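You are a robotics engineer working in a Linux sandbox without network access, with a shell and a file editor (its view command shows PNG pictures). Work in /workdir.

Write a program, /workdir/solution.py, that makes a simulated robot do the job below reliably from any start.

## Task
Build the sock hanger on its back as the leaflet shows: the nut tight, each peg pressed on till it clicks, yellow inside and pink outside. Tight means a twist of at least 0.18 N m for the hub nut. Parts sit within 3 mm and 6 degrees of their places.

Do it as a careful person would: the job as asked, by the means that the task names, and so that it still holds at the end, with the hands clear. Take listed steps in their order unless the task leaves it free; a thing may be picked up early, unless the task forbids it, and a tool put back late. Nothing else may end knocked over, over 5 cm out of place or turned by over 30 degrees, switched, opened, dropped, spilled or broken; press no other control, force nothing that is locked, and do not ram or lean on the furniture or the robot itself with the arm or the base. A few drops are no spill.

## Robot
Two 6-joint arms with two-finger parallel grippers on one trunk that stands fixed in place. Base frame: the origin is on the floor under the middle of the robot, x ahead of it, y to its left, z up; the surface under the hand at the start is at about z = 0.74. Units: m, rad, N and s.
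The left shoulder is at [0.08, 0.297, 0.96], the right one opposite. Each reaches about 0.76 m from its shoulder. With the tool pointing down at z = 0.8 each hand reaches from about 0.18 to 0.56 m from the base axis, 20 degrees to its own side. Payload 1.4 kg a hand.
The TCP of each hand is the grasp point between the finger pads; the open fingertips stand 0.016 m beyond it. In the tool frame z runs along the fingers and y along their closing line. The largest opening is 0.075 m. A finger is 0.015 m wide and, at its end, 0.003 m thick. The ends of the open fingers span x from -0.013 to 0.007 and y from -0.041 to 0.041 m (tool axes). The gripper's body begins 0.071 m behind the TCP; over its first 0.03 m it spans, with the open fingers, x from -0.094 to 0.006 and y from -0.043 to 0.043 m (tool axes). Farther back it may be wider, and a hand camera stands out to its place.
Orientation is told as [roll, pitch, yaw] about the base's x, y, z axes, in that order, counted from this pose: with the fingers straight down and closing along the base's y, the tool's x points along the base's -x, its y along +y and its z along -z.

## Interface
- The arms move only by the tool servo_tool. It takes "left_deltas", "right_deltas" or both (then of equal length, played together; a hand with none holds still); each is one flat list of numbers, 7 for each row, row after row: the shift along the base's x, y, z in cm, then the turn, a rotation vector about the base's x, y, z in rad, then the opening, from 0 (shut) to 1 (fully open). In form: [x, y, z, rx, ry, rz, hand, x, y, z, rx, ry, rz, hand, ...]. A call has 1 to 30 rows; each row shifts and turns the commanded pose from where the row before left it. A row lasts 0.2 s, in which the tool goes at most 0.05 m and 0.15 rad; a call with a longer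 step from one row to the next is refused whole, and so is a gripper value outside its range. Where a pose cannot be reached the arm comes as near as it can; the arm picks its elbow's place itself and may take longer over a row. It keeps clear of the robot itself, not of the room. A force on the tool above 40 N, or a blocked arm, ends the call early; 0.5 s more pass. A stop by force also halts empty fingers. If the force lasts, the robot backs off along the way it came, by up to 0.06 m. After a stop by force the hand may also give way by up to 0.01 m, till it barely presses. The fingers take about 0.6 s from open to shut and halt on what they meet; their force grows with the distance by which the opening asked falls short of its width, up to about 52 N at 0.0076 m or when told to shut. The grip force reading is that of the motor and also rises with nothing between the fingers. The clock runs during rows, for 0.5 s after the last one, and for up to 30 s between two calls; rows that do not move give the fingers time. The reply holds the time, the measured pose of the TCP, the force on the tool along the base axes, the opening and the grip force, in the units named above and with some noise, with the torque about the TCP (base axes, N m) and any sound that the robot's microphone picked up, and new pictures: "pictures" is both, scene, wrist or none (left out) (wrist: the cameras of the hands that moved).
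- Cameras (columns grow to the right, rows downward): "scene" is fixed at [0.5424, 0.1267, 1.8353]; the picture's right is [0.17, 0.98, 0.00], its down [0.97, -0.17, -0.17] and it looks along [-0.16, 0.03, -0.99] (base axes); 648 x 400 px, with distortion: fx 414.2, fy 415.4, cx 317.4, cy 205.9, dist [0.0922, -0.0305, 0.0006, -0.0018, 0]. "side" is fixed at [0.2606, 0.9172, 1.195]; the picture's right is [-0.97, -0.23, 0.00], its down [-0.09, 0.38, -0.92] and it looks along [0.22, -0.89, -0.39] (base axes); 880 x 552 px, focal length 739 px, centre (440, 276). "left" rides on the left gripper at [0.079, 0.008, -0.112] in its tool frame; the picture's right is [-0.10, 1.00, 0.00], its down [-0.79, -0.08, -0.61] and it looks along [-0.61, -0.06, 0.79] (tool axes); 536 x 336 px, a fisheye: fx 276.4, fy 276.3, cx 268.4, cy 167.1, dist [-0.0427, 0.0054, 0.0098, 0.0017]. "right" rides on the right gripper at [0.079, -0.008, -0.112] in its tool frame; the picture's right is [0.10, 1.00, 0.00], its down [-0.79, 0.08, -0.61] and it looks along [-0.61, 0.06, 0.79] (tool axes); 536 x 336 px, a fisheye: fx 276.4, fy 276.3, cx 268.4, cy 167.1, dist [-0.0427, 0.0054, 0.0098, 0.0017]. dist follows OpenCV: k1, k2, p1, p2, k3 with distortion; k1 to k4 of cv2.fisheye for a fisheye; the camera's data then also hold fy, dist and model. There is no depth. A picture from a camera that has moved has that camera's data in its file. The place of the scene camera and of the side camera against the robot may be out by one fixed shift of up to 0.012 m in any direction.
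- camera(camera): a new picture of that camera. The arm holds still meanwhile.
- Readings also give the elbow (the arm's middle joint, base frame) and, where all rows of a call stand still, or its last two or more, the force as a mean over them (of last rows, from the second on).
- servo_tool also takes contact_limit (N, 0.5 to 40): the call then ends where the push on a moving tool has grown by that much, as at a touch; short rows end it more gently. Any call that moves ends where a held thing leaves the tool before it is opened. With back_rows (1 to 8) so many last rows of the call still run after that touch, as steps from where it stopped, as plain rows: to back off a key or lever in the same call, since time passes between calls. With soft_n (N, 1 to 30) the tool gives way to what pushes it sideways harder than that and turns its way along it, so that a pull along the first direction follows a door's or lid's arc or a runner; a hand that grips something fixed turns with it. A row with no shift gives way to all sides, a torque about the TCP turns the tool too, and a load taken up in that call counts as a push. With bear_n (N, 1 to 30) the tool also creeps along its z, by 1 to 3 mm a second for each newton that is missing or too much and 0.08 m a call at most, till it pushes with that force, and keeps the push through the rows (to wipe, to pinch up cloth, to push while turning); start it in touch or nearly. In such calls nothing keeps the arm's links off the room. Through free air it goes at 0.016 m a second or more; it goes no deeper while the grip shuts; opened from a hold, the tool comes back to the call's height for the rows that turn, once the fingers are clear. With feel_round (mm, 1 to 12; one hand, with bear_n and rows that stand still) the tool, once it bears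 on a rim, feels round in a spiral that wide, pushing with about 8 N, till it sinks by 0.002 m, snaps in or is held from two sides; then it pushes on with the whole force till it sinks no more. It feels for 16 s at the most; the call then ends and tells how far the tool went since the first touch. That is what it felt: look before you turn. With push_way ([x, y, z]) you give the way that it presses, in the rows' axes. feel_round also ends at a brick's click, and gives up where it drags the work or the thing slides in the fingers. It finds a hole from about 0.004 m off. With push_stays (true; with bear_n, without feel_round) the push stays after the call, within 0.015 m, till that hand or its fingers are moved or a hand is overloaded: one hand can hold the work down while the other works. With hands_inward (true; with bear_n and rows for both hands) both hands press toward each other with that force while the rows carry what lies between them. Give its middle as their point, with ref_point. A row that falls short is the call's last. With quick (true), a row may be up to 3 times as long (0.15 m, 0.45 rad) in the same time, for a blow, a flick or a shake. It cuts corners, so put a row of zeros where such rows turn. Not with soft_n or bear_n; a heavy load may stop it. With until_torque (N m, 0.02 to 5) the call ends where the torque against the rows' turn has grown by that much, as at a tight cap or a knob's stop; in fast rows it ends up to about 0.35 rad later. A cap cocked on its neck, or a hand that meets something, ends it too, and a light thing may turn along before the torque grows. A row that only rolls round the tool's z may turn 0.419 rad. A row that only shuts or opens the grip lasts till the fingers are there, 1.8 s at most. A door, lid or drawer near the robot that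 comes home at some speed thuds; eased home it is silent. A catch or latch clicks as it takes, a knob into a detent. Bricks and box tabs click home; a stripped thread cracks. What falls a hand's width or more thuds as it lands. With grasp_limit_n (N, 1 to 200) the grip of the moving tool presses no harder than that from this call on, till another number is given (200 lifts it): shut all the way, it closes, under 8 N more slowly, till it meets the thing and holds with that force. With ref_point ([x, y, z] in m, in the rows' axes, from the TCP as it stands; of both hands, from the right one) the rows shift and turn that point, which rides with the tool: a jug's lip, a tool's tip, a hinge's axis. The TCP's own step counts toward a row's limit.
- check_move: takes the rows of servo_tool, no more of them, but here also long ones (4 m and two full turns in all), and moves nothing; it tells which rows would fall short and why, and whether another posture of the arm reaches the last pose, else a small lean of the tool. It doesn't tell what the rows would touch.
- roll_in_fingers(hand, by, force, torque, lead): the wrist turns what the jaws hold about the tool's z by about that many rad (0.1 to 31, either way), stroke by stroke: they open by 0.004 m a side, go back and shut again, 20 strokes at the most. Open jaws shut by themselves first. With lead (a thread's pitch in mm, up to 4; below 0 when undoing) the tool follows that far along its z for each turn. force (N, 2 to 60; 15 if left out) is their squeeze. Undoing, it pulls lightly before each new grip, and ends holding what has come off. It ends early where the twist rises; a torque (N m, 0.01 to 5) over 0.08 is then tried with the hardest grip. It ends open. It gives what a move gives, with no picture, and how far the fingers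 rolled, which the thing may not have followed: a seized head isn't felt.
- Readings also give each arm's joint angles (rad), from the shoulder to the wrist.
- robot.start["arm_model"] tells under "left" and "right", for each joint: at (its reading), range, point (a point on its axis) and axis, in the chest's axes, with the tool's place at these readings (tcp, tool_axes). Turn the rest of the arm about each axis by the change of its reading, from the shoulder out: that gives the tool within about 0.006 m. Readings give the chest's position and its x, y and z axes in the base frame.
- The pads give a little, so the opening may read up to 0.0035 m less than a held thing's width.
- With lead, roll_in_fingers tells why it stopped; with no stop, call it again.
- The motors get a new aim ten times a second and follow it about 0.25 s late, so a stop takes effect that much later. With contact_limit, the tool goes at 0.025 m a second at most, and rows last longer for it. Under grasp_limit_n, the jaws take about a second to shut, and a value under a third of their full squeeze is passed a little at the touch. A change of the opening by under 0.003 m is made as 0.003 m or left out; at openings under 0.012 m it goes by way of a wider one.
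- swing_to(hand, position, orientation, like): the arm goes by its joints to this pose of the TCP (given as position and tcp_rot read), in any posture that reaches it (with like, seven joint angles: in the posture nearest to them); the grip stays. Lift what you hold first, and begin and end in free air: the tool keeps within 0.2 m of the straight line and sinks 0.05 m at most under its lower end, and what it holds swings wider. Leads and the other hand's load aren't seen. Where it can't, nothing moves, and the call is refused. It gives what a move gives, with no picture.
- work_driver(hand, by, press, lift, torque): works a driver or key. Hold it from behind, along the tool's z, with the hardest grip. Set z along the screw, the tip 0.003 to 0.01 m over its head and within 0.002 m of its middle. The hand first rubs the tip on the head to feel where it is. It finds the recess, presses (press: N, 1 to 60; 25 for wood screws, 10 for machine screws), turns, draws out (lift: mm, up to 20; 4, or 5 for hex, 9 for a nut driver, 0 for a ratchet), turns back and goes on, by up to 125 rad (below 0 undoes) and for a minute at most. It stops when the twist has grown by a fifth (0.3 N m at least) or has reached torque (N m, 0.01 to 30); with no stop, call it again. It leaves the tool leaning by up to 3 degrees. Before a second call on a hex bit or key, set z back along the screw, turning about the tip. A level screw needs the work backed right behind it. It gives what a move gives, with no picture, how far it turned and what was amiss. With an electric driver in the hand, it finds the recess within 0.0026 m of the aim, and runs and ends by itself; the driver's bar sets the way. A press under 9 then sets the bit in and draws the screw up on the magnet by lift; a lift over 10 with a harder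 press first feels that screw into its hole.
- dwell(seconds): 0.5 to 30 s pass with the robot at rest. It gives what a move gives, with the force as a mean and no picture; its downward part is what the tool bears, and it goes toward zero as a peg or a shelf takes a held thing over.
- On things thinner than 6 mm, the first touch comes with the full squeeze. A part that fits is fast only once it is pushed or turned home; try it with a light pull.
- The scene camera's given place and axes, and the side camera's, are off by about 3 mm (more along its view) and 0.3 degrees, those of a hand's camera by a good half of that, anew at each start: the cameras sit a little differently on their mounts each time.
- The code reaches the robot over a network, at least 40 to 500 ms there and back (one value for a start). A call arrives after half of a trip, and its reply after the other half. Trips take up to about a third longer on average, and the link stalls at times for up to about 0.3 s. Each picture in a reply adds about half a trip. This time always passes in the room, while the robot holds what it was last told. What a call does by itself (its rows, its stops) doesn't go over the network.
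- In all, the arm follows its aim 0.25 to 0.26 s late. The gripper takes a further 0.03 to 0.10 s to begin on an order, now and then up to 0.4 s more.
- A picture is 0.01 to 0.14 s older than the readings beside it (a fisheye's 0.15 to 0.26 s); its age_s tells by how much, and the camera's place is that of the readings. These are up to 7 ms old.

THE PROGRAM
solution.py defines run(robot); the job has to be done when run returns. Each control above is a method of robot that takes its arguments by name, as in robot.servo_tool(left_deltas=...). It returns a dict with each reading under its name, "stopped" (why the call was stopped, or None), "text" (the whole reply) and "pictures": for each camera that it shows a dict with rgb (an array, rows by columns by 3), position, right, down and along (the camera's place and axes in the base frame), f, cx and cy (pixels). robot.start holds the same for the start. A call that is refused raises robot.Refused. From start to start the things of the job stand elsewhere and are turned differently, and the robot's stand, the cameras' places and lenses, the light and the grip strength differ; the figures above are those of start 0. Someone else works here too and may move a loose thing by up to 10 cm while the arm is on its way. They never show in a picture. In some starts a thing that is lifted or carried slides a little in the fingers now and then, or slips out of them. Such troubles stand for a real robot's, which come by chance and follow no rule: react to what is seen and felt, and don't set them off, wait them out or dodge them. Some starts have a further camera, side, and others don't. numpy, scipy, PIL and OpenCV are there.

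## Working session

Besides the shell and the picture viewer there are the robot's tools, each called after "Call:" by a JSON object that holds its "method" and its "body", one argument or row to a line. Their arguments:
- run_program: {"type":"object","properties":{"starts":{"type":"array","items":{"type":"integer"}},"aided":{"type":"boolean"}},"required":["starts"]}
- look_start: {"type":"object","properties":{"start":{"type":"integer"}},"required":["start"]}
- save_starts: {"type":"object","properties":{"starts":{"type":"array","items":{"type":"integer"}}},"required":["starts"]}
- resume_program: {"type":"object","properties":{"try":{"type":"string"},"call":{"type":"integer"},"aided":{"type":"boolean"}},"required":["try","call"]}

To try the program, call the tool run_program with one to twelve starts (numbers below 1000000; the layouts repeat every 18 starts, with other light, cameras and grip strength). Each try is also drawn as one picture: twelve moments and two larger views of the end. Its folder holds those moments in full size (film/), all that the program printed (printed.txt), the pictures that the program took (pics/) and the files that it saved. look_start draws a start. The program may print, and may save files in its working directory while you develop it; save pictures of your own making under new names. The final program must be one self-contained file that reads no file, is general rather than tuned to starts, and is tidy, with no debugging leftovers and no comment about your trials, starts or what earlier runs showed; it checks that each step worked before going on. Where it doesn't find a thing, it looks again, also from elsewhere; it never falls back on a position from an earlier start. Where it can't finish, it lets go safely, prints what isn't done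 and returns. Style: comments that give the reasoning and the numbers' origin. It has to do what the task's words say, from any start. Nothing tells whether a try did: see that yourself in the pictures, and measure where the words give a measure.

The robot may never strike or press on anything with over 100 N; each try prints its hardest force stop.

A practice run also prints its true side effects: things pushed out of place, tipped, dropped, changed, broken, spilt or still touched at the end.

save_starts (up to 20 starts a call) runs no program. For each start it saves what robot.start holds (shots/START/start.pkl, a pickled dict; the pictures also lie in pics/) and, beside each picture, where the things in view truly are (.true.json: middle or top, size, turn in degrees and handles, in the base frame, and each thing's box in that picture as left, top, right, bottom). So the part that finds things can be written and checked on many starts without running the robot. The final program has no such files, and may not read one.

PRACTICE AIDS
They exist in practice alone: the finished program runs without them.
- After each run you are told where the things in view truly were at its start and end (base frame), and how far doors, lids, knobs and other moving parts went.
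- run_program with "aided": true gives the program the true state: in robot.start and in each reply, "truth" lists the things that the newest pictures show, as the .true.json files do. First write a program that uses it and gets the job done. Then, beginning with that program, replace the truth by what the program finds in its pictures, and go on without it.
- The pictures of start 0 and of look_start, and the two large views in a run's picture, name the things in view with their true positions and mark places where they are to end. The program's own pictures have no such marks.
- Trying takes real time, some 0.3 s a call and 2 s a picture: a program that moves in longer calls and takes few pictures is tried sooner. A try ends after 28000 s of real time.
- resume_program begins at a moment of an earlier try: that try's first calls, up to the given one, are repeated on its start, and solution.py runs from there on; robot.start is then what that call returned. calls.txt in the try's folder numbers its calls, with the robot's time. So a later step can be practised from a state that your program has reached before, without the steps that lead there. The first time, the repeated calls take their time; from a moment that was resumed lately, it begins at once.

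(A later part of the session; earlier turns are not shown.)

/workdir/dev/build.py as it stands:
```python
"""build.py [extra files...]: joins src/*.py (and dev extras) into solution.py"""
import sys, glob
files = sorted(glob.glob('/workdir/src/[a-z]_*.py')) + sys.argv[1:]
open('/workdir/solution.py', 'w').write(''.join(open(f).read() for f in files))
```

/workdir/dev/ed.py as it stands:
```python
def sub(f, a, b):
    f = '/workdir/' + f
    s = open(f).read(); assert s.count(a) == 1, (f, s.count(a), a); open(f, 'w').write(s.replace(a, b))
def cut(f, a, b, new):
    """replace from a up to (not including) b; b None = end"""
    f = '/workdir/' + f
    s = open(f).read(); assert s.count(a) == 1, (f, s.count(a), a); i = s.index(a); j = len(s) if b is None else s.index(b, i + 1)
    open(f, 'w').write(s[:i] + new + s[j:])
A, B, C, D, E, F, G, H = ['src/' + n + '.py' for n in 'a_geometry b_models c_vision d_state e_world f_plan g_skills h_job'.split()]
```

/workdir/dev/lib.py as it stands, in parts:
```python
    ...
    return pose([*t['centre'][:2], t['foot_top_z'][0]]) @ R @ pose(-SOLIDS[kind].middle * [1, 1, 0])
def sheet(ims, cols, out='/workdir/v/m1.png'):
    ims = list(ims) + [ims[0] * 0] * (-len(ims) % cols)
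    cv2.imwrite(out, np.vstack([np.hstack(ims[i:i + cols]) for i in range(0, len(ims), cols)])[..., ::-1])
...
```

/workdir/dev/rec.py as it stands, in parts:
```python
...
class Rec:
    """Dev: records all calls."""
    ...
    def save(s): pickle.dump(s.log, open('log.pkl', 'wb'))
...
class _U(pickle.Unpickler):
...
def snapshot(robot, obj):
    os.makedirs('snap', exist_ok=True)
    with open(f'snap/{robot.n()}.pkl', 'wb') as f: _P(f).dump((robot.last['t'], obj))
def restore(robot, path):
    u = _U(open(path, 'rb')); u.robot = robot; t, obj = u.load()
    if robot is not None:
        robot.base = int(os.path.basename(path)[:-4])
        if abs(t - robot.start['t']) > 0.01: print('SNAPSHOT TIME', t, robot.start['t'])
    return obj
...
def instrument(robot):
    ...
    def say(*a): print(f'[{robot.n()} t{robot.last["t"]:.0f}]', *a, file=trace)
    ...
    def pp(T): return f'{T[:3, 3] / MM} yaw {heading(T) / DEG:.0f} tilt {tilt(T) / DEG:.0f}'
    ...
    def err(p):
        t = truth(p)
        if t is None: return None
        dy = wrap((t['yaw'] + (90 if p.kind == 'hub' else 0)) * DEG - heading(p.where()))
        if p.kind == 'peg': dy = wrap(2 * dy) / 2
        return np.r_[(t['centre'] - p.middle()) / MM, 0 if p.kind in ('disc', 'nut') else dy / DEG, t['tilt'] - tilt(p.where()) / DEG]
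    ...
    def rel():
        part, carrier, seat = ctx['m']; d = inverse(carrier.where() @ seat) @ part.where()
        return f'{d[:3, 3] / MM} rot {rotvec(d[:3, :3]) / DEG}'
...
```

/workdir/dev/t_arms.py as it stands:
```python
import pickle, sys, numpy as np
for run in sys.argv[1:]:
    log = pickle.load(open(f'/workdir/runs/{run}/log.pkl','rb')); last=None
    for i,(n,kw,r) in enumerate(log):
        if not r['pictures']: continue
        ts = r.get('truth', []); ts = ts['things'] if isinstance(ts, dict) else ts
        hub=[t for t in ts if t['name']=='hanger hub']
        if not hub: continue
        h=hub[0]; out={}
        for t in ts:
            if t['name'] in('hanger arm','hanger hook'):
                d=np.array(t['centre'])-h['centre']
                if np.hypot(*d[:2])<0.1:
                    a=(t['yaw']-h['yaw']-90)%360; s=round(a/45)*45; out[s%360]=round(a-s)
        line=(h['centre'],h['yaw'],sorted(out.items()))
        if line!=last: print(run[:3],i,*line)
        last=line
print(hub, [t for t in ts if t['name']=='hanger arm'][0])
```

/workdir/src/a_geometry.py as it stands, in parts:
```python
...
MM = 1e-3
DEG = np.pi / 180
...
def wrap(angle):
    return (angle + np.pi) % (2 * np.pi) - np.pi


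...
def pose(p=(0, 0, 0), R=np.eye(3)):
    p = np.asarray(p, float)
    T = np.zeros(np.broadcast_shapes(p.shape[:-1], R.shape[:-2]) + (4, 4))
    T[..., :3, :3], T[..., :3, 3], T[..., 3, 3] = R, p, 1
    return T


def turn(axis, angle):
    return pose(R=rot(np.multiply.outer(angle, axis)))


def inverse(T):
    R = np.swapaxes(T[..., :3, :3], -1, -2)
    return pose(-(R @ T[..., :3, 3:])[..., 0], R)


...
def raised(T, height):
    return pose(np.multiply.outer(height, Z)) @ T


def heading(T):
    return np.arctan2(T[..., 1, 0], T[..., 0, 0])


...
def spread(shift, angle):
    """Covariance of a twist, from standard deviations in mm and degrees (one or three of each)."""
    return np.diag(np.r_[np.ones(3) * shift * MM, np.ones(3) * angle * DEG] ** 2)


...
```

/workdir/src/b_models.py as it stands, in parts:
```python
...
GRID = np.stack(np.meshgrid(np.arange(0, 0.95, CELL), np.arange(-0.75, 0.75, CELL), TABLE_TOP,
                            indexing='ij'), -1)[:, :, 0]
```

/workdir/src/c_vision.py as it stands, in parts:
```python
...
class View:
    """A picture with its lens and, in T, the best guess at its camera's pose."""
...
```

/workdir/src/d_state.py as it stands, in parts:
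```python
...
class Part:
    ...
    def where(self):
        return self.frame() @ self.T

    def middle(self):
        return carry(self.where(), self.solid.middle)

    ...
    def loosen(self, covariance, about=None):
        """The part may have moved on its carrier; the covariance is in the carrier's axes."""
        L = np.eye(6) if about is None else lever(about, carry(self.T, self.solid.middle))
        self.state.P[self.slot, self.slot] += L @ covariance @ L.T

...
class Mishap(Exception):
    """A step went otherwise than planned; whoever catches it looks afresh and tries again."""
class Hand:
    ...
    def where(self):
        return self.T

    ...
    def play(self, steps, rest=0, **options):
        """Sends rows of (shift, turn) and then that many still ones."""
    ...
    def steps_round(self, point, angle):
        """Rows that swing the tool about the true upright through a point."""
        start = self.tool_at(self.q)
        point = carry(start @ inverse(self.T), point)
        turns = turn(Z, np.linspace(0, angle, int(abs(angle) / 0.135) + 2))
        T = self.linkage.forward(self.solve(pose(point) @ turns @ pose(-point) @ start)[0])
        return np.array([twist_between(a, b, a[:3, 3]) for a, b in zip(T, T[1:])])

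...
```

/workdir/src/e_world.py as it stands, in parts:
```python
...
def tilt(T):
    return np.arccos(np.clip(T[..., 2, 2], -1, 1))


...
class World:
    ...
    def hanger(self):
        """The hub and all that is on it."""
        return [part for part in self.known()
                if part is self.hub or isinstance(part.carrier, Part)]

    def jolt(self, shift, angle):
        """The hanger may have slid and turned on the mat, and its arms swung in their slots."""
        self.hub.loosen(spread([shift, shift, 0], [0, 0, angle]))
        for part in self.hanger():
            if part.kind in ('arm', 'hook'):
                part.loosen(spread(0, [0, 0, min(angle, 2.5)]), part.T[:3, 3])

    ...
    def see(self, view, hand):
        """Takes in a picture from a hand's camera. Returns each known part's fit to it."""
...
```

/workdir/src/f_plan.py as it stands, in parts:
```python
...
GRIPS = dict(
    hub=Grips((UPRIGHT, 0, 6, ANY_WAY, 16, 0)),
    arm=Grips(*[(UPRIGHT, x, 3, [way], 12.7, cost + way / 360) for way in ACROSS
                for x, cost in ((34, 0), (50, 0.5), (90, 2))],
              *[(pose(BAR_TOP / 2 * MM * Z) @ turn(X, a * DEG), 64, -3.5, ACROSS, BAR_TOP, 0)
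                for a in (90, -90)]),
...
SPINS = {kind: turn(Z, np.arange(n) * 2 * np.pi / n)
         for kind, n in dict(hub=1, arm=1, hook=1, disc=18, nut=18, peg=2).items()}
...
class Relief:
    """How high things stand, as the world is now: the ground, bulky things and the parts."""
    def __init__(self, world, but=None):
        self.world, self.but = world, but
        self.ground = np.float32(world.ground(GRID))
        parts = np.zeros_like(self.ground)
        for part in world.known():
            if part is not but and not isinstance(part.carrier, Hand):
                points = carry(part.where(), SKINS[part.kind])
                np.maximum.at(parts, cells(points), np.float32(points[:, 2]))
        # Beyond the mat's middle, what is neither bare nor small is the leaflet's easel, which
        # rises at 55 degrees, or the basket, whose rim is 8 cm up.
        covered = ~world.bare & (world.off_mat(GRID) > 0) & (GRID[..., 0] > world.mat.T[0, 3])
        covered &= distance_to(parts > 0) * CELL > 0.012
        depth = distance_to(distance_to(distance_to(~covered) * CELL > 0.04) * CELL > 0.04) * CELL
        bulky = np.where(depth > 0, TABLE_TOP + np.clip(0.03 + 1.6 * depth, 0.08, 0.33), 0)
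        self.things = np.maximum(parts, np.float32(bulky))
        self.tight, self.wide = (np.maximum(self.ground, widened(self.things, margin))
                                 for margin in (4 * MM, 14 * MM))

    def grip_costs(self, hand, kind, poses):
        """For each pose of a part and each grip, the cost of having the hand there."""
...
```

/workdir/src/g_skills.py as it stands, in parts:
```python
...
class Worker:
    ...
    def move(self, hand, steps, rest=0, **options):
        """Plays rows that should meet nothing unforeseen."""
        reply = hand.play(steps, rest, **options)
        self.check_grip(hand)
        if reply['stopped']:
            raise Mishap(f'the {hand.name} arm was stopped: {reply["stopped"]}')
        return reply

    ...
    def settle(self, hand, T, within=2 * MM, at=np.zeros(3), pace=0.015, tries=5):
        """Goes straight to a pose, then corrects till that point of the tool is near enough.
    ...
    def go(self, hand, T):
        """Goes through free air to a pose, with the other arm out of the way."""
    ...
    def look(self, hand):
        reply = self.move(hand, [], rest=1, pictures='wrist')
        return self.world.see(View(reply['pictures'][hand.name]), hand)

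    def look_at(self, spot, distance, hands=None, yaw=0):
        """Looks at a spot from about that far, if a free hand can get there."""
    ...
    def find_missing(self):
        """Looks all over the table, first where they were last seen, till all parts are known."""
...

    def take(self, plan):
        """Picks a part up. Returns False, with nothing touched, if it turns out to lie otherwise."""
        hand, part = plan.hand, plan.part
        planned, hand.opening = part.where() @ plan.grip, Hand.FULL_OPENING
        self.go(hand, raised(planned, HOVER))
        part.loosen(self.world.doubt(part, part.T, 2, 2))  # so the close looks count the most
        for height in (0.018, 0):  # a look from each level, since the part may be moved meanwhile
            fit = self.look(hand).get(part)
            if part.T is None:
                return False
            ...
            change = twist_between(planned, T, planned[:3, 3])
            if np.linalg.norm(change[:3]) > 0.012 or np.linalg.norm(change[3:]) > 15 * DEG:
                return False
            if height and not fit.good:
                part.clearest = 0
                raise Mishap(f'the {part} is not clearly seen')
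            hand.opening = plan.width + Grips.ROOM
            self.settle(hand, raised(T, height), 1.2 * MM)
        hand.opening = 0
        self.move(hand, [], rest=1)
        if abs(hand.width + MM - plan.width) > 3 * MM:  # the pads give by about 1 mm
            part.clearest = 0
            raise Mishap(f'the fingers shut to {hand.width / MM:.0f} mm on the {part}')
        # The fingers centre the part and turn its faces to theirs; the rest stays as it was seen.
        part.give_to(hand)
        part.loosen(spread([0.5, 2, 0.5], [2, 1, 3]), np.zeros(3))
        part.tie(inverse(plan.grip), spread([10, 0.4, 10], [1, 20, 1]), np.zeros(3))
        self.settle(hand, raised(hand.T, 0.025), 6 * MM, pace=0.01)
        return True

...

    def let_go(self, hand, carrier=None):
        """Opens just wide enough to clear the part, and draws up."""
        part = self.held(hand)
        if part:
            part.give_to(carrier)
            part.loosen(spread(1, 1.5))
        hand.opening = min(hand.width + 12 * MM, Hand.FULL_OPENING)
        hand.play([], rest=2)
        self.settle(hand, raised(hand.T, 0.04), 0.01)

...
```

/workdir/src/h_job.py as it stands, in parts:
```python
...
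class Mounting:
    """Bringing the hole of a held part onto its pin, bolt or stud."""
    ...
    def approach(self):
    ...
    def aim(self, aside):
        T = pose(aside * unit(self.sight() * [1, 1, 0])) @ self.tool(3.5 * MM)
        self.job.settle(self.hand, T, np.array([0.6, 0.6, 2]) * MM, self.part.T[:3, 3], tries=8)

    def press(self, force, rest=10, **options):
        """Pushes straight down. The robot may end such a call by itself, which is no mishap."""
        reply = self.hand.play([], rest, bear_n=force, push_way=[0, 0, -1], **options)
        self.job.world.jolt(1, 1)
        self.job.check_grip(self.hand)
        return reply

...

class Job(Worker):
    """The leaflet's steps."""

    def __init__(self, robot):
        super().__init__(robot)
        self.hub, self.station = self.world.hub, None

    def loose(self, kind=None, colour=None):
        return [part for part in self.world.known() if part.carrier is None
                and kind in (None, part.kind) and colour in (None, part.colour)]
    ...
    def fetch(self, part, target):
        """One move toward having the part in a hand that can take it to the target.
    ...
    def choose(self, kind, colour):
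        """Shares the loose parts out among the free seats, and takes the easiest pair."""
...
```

```bash
cd /workdir/dev; python - <<'EOF'
from ed import *
sub(F, """        self.things = np.maximum(parts, np.float32(bulky))
""", """        # The beam that the arms stand on, with the 3 cm that the robot keeps off it by itself.
        beam = 0.865 * (GRID[..., 0] < 0.175) * (np.abs(GRID[..., 1]) < 0.47)
        self.things = np.float32(np.max([parts, bulky, beam], 0))
""")
sub(H, """class Job(Worker):
""", '''class Screwing:
    """Running the nut down its bolt and tightening it, half a turn at a stroke."""
    # The wrist's friction adds up to 0.1 N m to the reading, so twice the 0.18 N m is asked for.
    # The nut slips in the fingers at about 0.55 N m, before its thread is harmed.
    TORQUE = 0.37
    # Pressed on the mat with 20 N, the hub stands still, and the other hand needn't hold it.
    PUSH = dict(bear_n=20, push_way=[0, 0, -1])
    STEP = 20 * DEG  # between the headings of the nut's grips

    def __init__(self, job, nut):
        """Picks the hand and the grip from which the wrist can turn far and freely."""
        self.job, self.nut, grips = job, nut, GRIPS['nut']
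        relief, options = Relief(job.world, nut), []
        for hand in job.hands:
            costs = relief.grip_costs(hand, 'nut', self.centre()).reshape(len(grips.LEANS), -1)
            for steps in range(3, 11):
                worst = np.max([np.roll(costs, k, 1) for k in range(steps + 1)], 0)
                worst += 3 * np.abs(grips.LEANS[:, None]) + 25 / steps
                options.append((worst.min(), hand, grips.T[worst.argmin()], steps * self.STEP))
        cost, self.hand, self.grip, self.angle = min(options, key=lambda option: option[0])
        if not np.isfinite(cost):
            raise Mishap('no hand can turn the nut')

    def centre(self):
        return pose(self.nut.where()[:3, 3])

    def stroke(self, undo=False):
        """Grips, turns and lets go. Returns how far it got if the twist stopped it, else None."""
        job, hand, nut = self.job, self.hand, self.nut
        grip = turn(Z, -self.angle * undo) @ self.grip
        hand.opening = 0.055
        job.go(hand, raised(self.centre() @ grip, 0.018))
        if not job.look(hand)[nut].good:
            raise Mishap('the nut is not clearly seen')
        job.settle(hand, self.centre() @ grip, MM)
        job.shut_on(hand, nut, GRIPS['nut'].width[0])
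        hand.play([], 4, **self.PUSH)
        before = hand.T
        steps = hand.steps_round(nut.middle(), min(self.angle, 2.5) if undo else -self.angle)
        reply = hand.play(steps, until_torque=1 if undo else self.TORQUE, **self.PUSH)
        angle = -heading(hand.T @ inverse(before)) % (2 * np.pi)
        job.world.jolt(2, 2)
        nut.loosen(spread([0, 0, 0.7], 0))
        job.let_go(hand, height=0.01)
        return wrap(angle - 3) + 3 if 'torque' in (reply['stopped'] or '') else None


class Job(Worker):
''')
sub(G, """        hand.opening = 0
        self.move(hand, [], rest=1)
        if abs(hand.width + MM - plan.width) > 3 * MM:  # the pads give by about 1 mm
            part.clearest = 0
            raise Mishap(f'the fingers shut to {hand.width / MM:.0f} mm on the {part}')
""", """        self.shut_on(hand, part, plan.width)
""")
sub(G, """    def take(self, plan):
""", """    def shut_on(self, hand, part, width):
        hand.opening = 0
        self.move(hand, [], rest=1)
        if abs(hand.width + MM - width) > 3 * MM:  # the pads give by about 1 mm
            part.clearest = 0
            raise Mishap(f'the fingers shut to {hand.width / MM:.0f} mm on the {part}')

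    def take(self, plan):
""")
sub(G, "def let_go(self, hand, carrier=None):", "def let_go(self, hand, carrier=None, height=0.04):")
sub(G, "self.settle(hand, raised(hand.T, 0.04), 0.01)", "self.settle(hand, raised(hand.T, height), 0.008)")
EOF
cat > main2.py <<'EOF'

def run(robot):
    robot = Rec(robot); say = instrument(robot)
    job, nut = restore(robot, '/workdir/runs/022_start0/snap/383.pkl')
    hand = job.hands[0]
    def tr(name='nut'):
        ts = robot.last.get('truth', [])
        n, h = [[t for t in ts if name in t['name']] for name in ('nut', 'r hub')]
        return f"nut {n[0]['centre']} hub {h[0]['yaw']} rel {(n[0]['yaw'] - h[0]['yaw']) % 360}" if n and h else (n, h)
    try:
        job.let_go(hand, height=0.02)
        s = Screwing(job, nut); say(s.hand.name, s.angle, say.pp(s.grip))
        for k in range(2):
            say('stroke', s.stroke(), tr())
        job.look_at(job.hub.middle(), 0.3); say(tr(), nut.T[:3, 3] / MM)
        snapshot(robot, job)
        for k in range(2):
            job.find_missing()
            part, (carrier, seat) = job.choose('peg', 'yellow')
            plan = job.fetch(part, carrier.where() @ seat)
            if not plan: continue
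            seat = seat @ SPINS['peg'][plan.index]
            snapshot(robot, (job, part, carrier, seat))
            m = Mounting(job, part, carrier, seat); m.approach(); m.aim(0)
            for f in (4, 8, 12, 16, 20, 25, 30):
                m.press(f, pictures='wrist'); say(say.err(part), job.world.see(View(robot.last['pictures'][m.hand.name]), m.hand)[part].support if 0 else '')
            job.let_go(m.hand, carrier); m.hand.opening = 0.075; job.move(m.hand, [], rest=1); job.look(m.hand); say(say.rel(), say.err(part))
    except Exception: print(traceback.format_exc()[-500:])
    finally: robot.save()
EOF
python build.py rec.py main2.py
```

```text
(no output)
```

Call:
{"method": "resume_program", "body": {
  "try": "022_start0",
  "call": 383,
  "aided": true
}}

```text
start 0: the program ran to its end; ended at 1092 s after 81 calls; force stops 0; side effects: none; picture: runs/024_start0/film.png
truly, at the start (base frame, m): hanger hub middle [0.435, 0.118, 0.766], turned -95.0 degrees; hanger arm middle [0.343, 0.228, 0.759], turned 167.0 degrees; hanger arm middle [0.424, 0.275, 0.759], turned 0.0 degrees; hanger arm middle [0.402, -0.036, 0.759], turned 103.0 degrees; hanger arm middle [0.424, -0.125, 0.759], turned 0.0 degrees; hanger hook middle [0.556, -0.16, 0.755], turned 73.0 degrees; clamp disc middle [0.647, 0.386, 0.746], turned -11.0 degrees; hub nut middle [0.544, 0.386, 0.754], turned -84.0 degrees; yellow hanger peg middle [0.42, 0.385, 0.78], turned -90.0 degrees; yellow hanger peg middle [0.48, 0.445, 0.78], turned -90.0 degrees; yellow hanger peg middle [0.42, -0.185, 0.78], turned -90.0 degrees; yellow hanger peg middle [0.48, -0.245, 0.78], turned -90.0 degrees; pink hanger peg middle [0.48, 0.385, 0.78], turned -90.0 degrees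; pink hanger peg middle [0.42, 0.445, 0.78], turned -90.0 degrees; pink hanger peg middle [0.48, -0.185, 0.78], turned -90.0 degrees; pink hanger peg middle [0.42, -0.245, 0.78], turned -90.0 degrees
truly, at the end (base frame, m): hanger hub middle [0.431, 0.014, 0.767], turned -101.0 degrees; hanger arm middle [0.381, 0.09, 0.759], turned 122.0 degrees; hanger arm middle [0.505, 0.068, 0.759], turned 37.0 degrees; hanger arm middle [0.355, -0.036, 0.759], turned -148.0 degrees; hanger arm middle [0.485, -0.06, 0.759], turned -52.0 degrees; hanger hook middle [0.502, 0.002, 0.755], turned -7.0 degrees; clamp disc middle [0.431, 0.013, 0.769], turned -63.0 degrees; hub nut middle [0.431, 0.014, 0.783], turned 158.0 degrees; yellow hanger peg middle [0.38, 0.093, 0.796], turned 122.0 degrees; yellow hanger peg middle [0.48, 0.445, 0.78], turned -90.0 degrees; yellow hanger peg middle [0.337, -0.096, 0.753], turned -67.0 degrees; yellow hanger peg middle [0.48, -0.245, 0.78], turned -90.0 degrees; pink hanger peg middle [0.48, 0.385, 0.78], turned -90.0 degrees; pink hanger peg middle [0.42, 0.445, 0.78], turned -90.0 degrees; pink hanger peg middle [0.48, -0.185, 0.78], turned -90.0 degrees; pink hanger peg middle [0.42, -0.245, 0.78], turned -90.0 degrees
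```

```bash
cd /workdir; grep -v "  see" runs/024_start0/trace.txt | cut -c1-260; tail -5 runs/024_start0/printed.txt
```

```text
[385 t939] left 3.490658503988659 [ 0.  0. 19.] yaw -120 tilt 180
[395 t957] stroke 1.7339247018036763 nut [0.432, 0.015, 0.783] hub -104.0 rel 268.0
[404 t972] stroke 0.24512613096952673 nut [0.43, 0.014, 0.783] hub -100.0 rel 258.0
[404 t972] look_at [0.43 0.01 0.77] 0.3
[406 t976] REGAIN [428.11  12.87 746.49] yaw -14 tilt 0 -> [424.86  11.36 746.47] yaw -10 tilt 0
[406 t976] nut [0.43, 0.014, 0.783] hub -100.0 rel 258.0 [ 0.31  0.1  29.98]
[406 t976] take yellow peg left cost 0.3 at [415.09 384.37 747.61] yaw 87 tilt 1 lean 9 w 11 to [374.26  91.77 762.36] yaw -58 tilt 1
[418 t999]     inhand [ 6.62 -0.54 54.25] err [ 4.45  2.46 -0.7  -1.21  0.65] carrier err [ 4.74  2.39  0.87 -0.02 -0.84] REL [-0.21 -0.23 -1.56]
[421 t1005]     inhand [ 6.86 -0.4  54.13] err [ 4.08  2.13 -1.9  -0.96  0.96] carrier err [ 4.66  2.31  0.88 -0.07 -0.82] REL [-0.15 -0.63 -2.77]
[425 t1011] PRESS peg 4 {'pictures': 'wrist'} 3s [-0.09  0.54 11.16]  -> [-0.72 -0.    7.68] rot [-0.13  0.11 -0.04] depth -0.4 f 4.4 {}
[425 t1011] [ 4.65  1.62 -0.39 -1.03  0.31] 
[426 t1014] PRESS peg 8 {'pictures': 'wrist'} 3s [-0.72 -0.    7.68]  -> [-0.78  0.23  6.17] rot [-0.01 -0.    0.04] depth 0.4 f 8.7 {}
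[426 t1014] [ 4.56  1.43 -0.88 -1.11  1.19] 
[427 t1016] PRESS peg 12 {'pictures': 'wrist'} 3s [-0.78  0.23  6.17]  -> [-0.74 -0.18  3.95] rot [-0.01  0.11 -0.02] depth 2.1 f 12.6 {}
[427 t1016] [ 4.82  1.72  0.34 -1.06  1.19] 
[428 t1019] PRESS peg 16 {'pictures': 'wrist'} 3s [-0.74 -0.18  3.95]  -> [-0.97 -0.02  0.14] rot [-0.01  0.11 -0.01] depth 5.4 f 15.7 {'heard': 'snap'}
[428 t1019] [ 4.76  1.41  0.15 -1.06  1.19] 
[429 t1022] PRESS peg 20 {'pictures': 'wrist'} 3s [-0.97 -0.02  0.14]  -> [-0.83  0.08 -0.87] rot [-0.01  0.11 -0.01] depth 5.6 f 20.9 {}
[429 t1022] [ 4.59  1.48  1.15 -0.06  1.19] 
[430 t1024] PRESS peg 25 {'pictures': 'wrist'} 3s [-0.83  0.08 -0.87]  -> [-0.92  0.12 -1.38] rot [-0.01  0.11 -0.01] depth 5.5 f 25.2 {}
[430 t1024] [ 5.59  1.37  1.67 -0.06  1.19] 
[431 t1027] PRESS peg 30 {'pictures': 'wrist'} 3s [-0.92  0.12 -1.38]  -> [-3.72 -0.45 -4.74] rot [-0.13  0.63  0.01] depth 8.3 f 28.9 {}
[431 t1027] [ 7.3  -0.49  5.04 -0.09  1.11] 
[435 t1032] [-4.16  0.5  -4.25] rot [-0.2   0.65  0.38] [ 7.06 -0.51  4.54 -0.3  -0.84]
[435 t1032] take yellow peg right cost 0.3 at [ 416.37 -187.77  747.63] yaw 93 tilt 0 lean 9 w 11 to [346.59 -41.35 762.18] yaw 33 tilt 1
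[448 t1061]     inhand [ 6.04 -0.05 53.97] err [ 4.48  1.94 -1.59 -0.81 -0.47] carrier err [ 4.69  2.89  0.91 -0.72 -0.5 ] REL [-0.7  -0.67 -2.51]
[451 t1066]     inhand [ 4.14  0.04 58.6 ] err [ 5.31  3.29  2.91 -0.31 -5.8 ] carrier err [ 4.58  2.64  0.91 -0.62 -0.45] REL [0.97 0.14 2.  ]
[454 t1071] PRESS peg 4 {'pictures': 'wrist'} 3s [ 0.13  0.08 11.11]  -> [-0.2  -0.19  5.29] rot [ 0.17 -0.83 -0.08] depth 2.0 f 4.1 {}
[454 t1071] [ 5.68  3.28  4.04 -0.54  2.9 ] 
[455 t1074] PRESS peg 8 {'pictures': 'wrist'} 3s [-0.2  -0.19  5.29]  -> [-0.47 -0.24  4.89] rot [ 0.17 -0.83 -0.08] depth 1.6 f 9.6 {}
[455 t1074] [ 5.88  3.48  4.44 -0.54  2.9 ] 
[456 t1077] PRESS peg 12 {'pictures': 'wrist'} 3s [-0.47 -0.24  4.89]  -> [-0.51 -0.19  4.4 ] rot [ 0.23 -0.82 -0.08] depth 1.6 f 12.7 {}
[456 t1077] [ 5.91  3.48  4.93 -0.54  2.92] 
[457 t1079] PRESS peg 16 {'pictures': 'wrist'} 3s [-0.51 -0.19  4.4 ]  -> [-0.78 -0.24  4.  ] rot [ 0.23 -0.82 -0.08] depth 1.4 f 16.9 {}
[457 t1079] [ 6.12  3.67  5.34 -0.54  2.92] 
[458 t1082] PRESS peg 20 {'pictures': 'wrist'} 3s [-0.78 -0.24  4.  ]  -> [-0.86 -0.03  3.4 ] rot [ 0.23 -0.71 -0.08] depth 1.5 f 20.2 {}
[458 t1082] [ 6.23  3.5   5.94 -0.54  3.03] 
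[459 t1085] PRESS peg 25 {'pictures': 'wrist'} 3s [-0.86 -0.03  3.4 ]  -> [-2.36  0.11  2.59] rot [ 0.23 -0.59 -0.02] depth 1.6 f 24.9 {}
[459 t1085] [ 7.5   4.16  5.74 -0.6   3.14] 
[460 t1087] PRESS peg 30 {'pictures': 'wrist'} 3s [-2.36  0.11  2.59]  -> [-4.79 -0.6  -1.03] rot [ 0.18 -0.02 -0.08] depth 4.6 f 28.7 {}
[460 t1087] [ 8.88  5.87  9.37 -0.54  3.66] 
[464 t1092] [-4.16 -1.15 -1.29] rot [ 0.12  0.   -0.15] None
```

```bash
cd /workdir/dev; grep "  see" ../runs/024_start0/trace.txt | cut -c1-200 | tail -12; cat > t_ov.py <<'EOF'
import sys,cv2,numpy as np
run=sys.argv[1]; x0,y0,x1,y1=map(int,sys.argv[2].split(',')); cols=int(sys.argv[3]); ims=[]
for n in sys.argv[4:]:
    im=cv2.imread(f'/workdir/runs/{run}/ov/{int(n):04d}.jpg')[2*y0:2*y1,2*x0:2*x1]
    im=cv2.resize(im,None,fx=1500/cols/im.shape[1],fy=1500/cols/im.shape[1],interpolation=cv2.INTER_CUBIC); cv2.putText(im,n,(5,20),0,0.7,(0,0,255),2); ims.append(im)
ims+=[ims[0]*0]*(-len(ims)%cols)
cv2.imwrite('/workdir/v/m1.png',np.vstack([np.hstack(ims[i:i+cols]) for i in range(0,len(ims),cols)]))
EOF
python t_ov.py 024_start0 180,60,360,260 4 418 421 448 451
```

```text
[397 t962]   see left 2.0s thub:0.7/0.63 wdisc:0.9/0.83 warm:0.8/0.92 thook:0.7/0.58 warm:0.7/0.87 warm:0.4/0.87 rnut:1.0/0.71 warm:0.3/0.90 missing 16 []
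[406 t976]   see left 0.8s thub:0.7/0.70 wdisc:1.0/0.76 warm:0.8/0.91 thook:0.8/0.58 warm:0.6/0.98 ypeg:1.0/0.81 ppeg:1.0/0.86 ppeg:1.0/0.73 ypeg:1.0/0.78 rnut:1.0/0.88 warm:0.5/0.87 warm:0.3/0.94 mis
[408 t981]   see left 2.6s ypeg:1.0/0.78 ppeg:1.0/0.85 ppeg:1.0/0.73 ypeg:0.7/0.78 missing 16 []
[411 t986]   see left 1.6s ypeg:1.0/0.78 ppeg:1.0/0.85 ppeg:0.9/0.51 ypeg:0.4/0.93 missing 16 []
[418 t999]   see left 2.0s ypeg*:0.5/0.82 thub:0.6/0.68 wdisc:0.8/0.76 warm:0.8/0.96 warm:0.8/0.88 thook:0.8/0.59 rnut:0.5/0.47 warm:0.3/0.99 missing 16 []
[421 t1005]   see left 1.3s ypeg*:0.5/0.81 warm:0.5/0.85 thub:0.3/0.56 wdisc:0.2/0.78 warm:0.8/0.92 warm:0.7/0.78 thook:0.4/0.72 rnut:0.3/0.82 missing 16 []
[435 t1032]   see left 1.0s ypeg:0.9/0.58 warm:0.6/0.73 thub:0.6/0.48 wdisc:0.9/0.72 warm:0.6/0.92 warm:0.5/0.70 thook:0.4/0.57 warm:0.5/0.91 rnut:1.0/0.72 missing 16 []
[438 t1044]   see right 2.9s ypeg:1.0/0.89 ppeg:1.0/0.79 ppeg:0.7/0.66 warm:0.6/0.71 ypeg:0.5/0.49 warm:0.5/0.75 thub:0.5/0.47 thook:0.1/0.26 wdisc:0.8/0.54 warm:0.2/0.73 rnut:1.0/0.61 missing 16 []
[441 t1049]   see right 3.1s ppeg:0.9/0.86 ypeg:1.0/0.81 ppeg:1.0/0.79 ypeg:0.8/0.61 warm:0.5/0.75 warm:0.4/0.84 thub:0.2/0.76 thook:0.5/0.64 wdisc:0.2/0.75 missing 16 []
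[448 t1061]   see right 1.6s ypeg*:0.5/0.87 thub:0.6/0.77 wdisc:0.8/0.80 warm:0.8/0.87 ypeg:0.8/0.28 warm:0.7/0.77 thook:0.8/0.69 ppeg:1.0/0.84 warm:0.3/0.92 rnut:0.6/0.60 warm:0.3/0.99 missing 16 []
[451 t1066]   see right 1.3s ypeg*:0.6/0.77 warm:0.5/0.87 thub:0.3/0.76 warm:0.8/0.87 warm:0.7/0.73 ypeg:0.8/0.08 ppeg:1.0/0.85 thook:0.3/0.73 warm:0.3/0.88 rnut:0.2/0.73 ypeg:0.6/0.77 ppeg:0.4/0.88 m
[464 t1092]   see right 1.5s ypeg:0.9/0.19 warm:0.6/0.96 thub:0.6/0.63 wdisc:0.9/0.71 warm:0.5/0.90 warm:0.5/0.74 ppeg:1.0/0.87 thook:0.5/0.80 warm:0.4/0.93 rnut:1.0/0.85 ypeg:0.7/0.76 ppeg:0.6/0.94 m
```

View /workdir/v/m1.png

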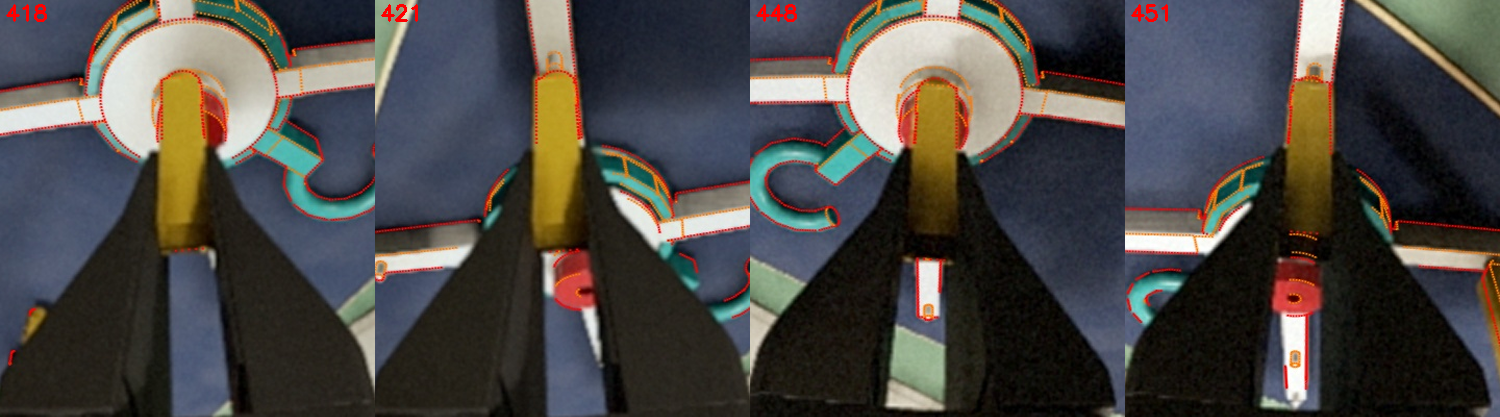

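```bash
cd /workdir/dev; ls ../runs/024_start0/snap; python - <<'EOF'
from lib import *
for f in ['024_start0/snap/406.pkl','022_start0/snap/383.pkl','021_start0/snap/348.pkl','021_start0/snap/302.pkl']:
    o=restore(None,'/workdir/runs/'+f); job=o[0] if isinstance(o,tuple) else o
    w=job.world
    print(f, 'hub', heading(w.hub.T)/DEG, tilt(w.hub.T)/DEG, w.hub.T[2,3], [(p.kind, round(heading(p.T)/DEG,1), np.round(p.T[:3,3]/MM,1), round(tilt(p.T)/DEG,1)) for p in w.hanger()[1:] if p.kind in('arm','hook')])
EOF
python t_arms.py 024_start0 | cut -c1-120 | head -5; python t_ov.py 024_start0 100,0,436,240 1 406
```

```text
406.pkl
416.pkl
446.pkl
024_start0/snap/406.pkl hub -9.860903261861042 0.4157988080327493 0.7464745516749576 [('arm', np.float64(131.9), array([-19.1,  19.4,  -0.1]), np.float64(0.5)), ('arm', np.float64(47.0), array([19.6, 19. , -0.4]), np.float64(0.5)), ('arm', np.float64(-137.0), array([-19.5, -19.1,   0.1]), np.float64(0.2)), ('arm', np.float64(-42.3), array([ 18.7, -19.2,  -0. ]), np.float64(0.6)), ('hook', np.float64(3.2), array([27.1, -0.5, -0.3]), np.float64(0.4))]
022_start0/snap/383.pkl hub -12.897224035853542 0.25286072643879515 0.746503923963826 [('arm', np.float64(132.2), array([-19. ,  19.4,  -0.1]), np.float64(0.5)), ('arm', np.float64(47.3), array([19.6, 19. , -0.4]), np.float64(0.5)), ('arm', np.float64(-136.7), array([-19.5, -19. ,   0.2]), np.float64(0.2)), ('arm', np.float64(-42.0), array([ 18.8, -19.2,  -0. ]), np.float64(0.6)), ('hook', np.float64(2.6), array([27.1, -0.5, -0.3]), np.float64(0.4))]
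021_start0/snap/348.pkl hub -8.31145527996722 0.25662512775345064 0.7466500094490871 [('arm', np.float64(135.6), array([-18.9,  19.4,  -0.2]), np.float64(0.5)), ('arm', np.float64(45.5), array([19.6, 18.9, -0.4]), np.float64(0.5)), ('arm', np.float64(-135.2), array([-19.5, -19. ,   0.2]), np.float64(0.2)), ('arm', np.float64(-44.9), array([ 18.7, -19.2,  -0. ]), np.float64(0.6)), ('hook', np.float64(0.5), array([27.1, -0.5, -0.3]), np.float64(0.4))]
021_start0/snap/302.pkl hub -8.303967121125343 0.25019609588589936 0.7466980467518055 [('arm', np.float64(135.5), array([-18.9,  19.3,  -0.3]), np.float64(0.4)), ('arm', np.float64(45.5), array([19.5, 19. , -0.4]), np.float64(0.6)), ('arm', np.float64(-135.5), array([-19.3, -19.4,  -0.2]), np.float64(0.3)), ('arm', np.float64(-45.2), array([ 18.9, -19.2,  -0.1]), np.float64(0.5)), ('hook', np.float64(0.5), array([27. , -0.3, -0.1]), np.float64(0.4))]
024 4 [0.433, 0.015, 0.767] -103.0 [(0, 3), (45, 2), (135, -3), (225, -3), (315, 3)]
024 14 [0.432, 0.015, 0.767] -104.0 [(0, 3), (45, 3), (135, -3), (225, -2), (315, 3)]
024 23 [0.43, 0.014, 0.767] -100.0 [(0, 3), (45, 2), (135, -3), (225, -2), (315, 3)]
024 42 [0.431, 0.014, 0.767] -100.0 [(0, 3), (45, 2), (135, -3), (225, -2), (315, 3)]
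024 46 [0.431, 0.014, 0.767] -100.0 [(0, 3), (45, 2), (135, -3), (225, -3), (315, 3)]
```

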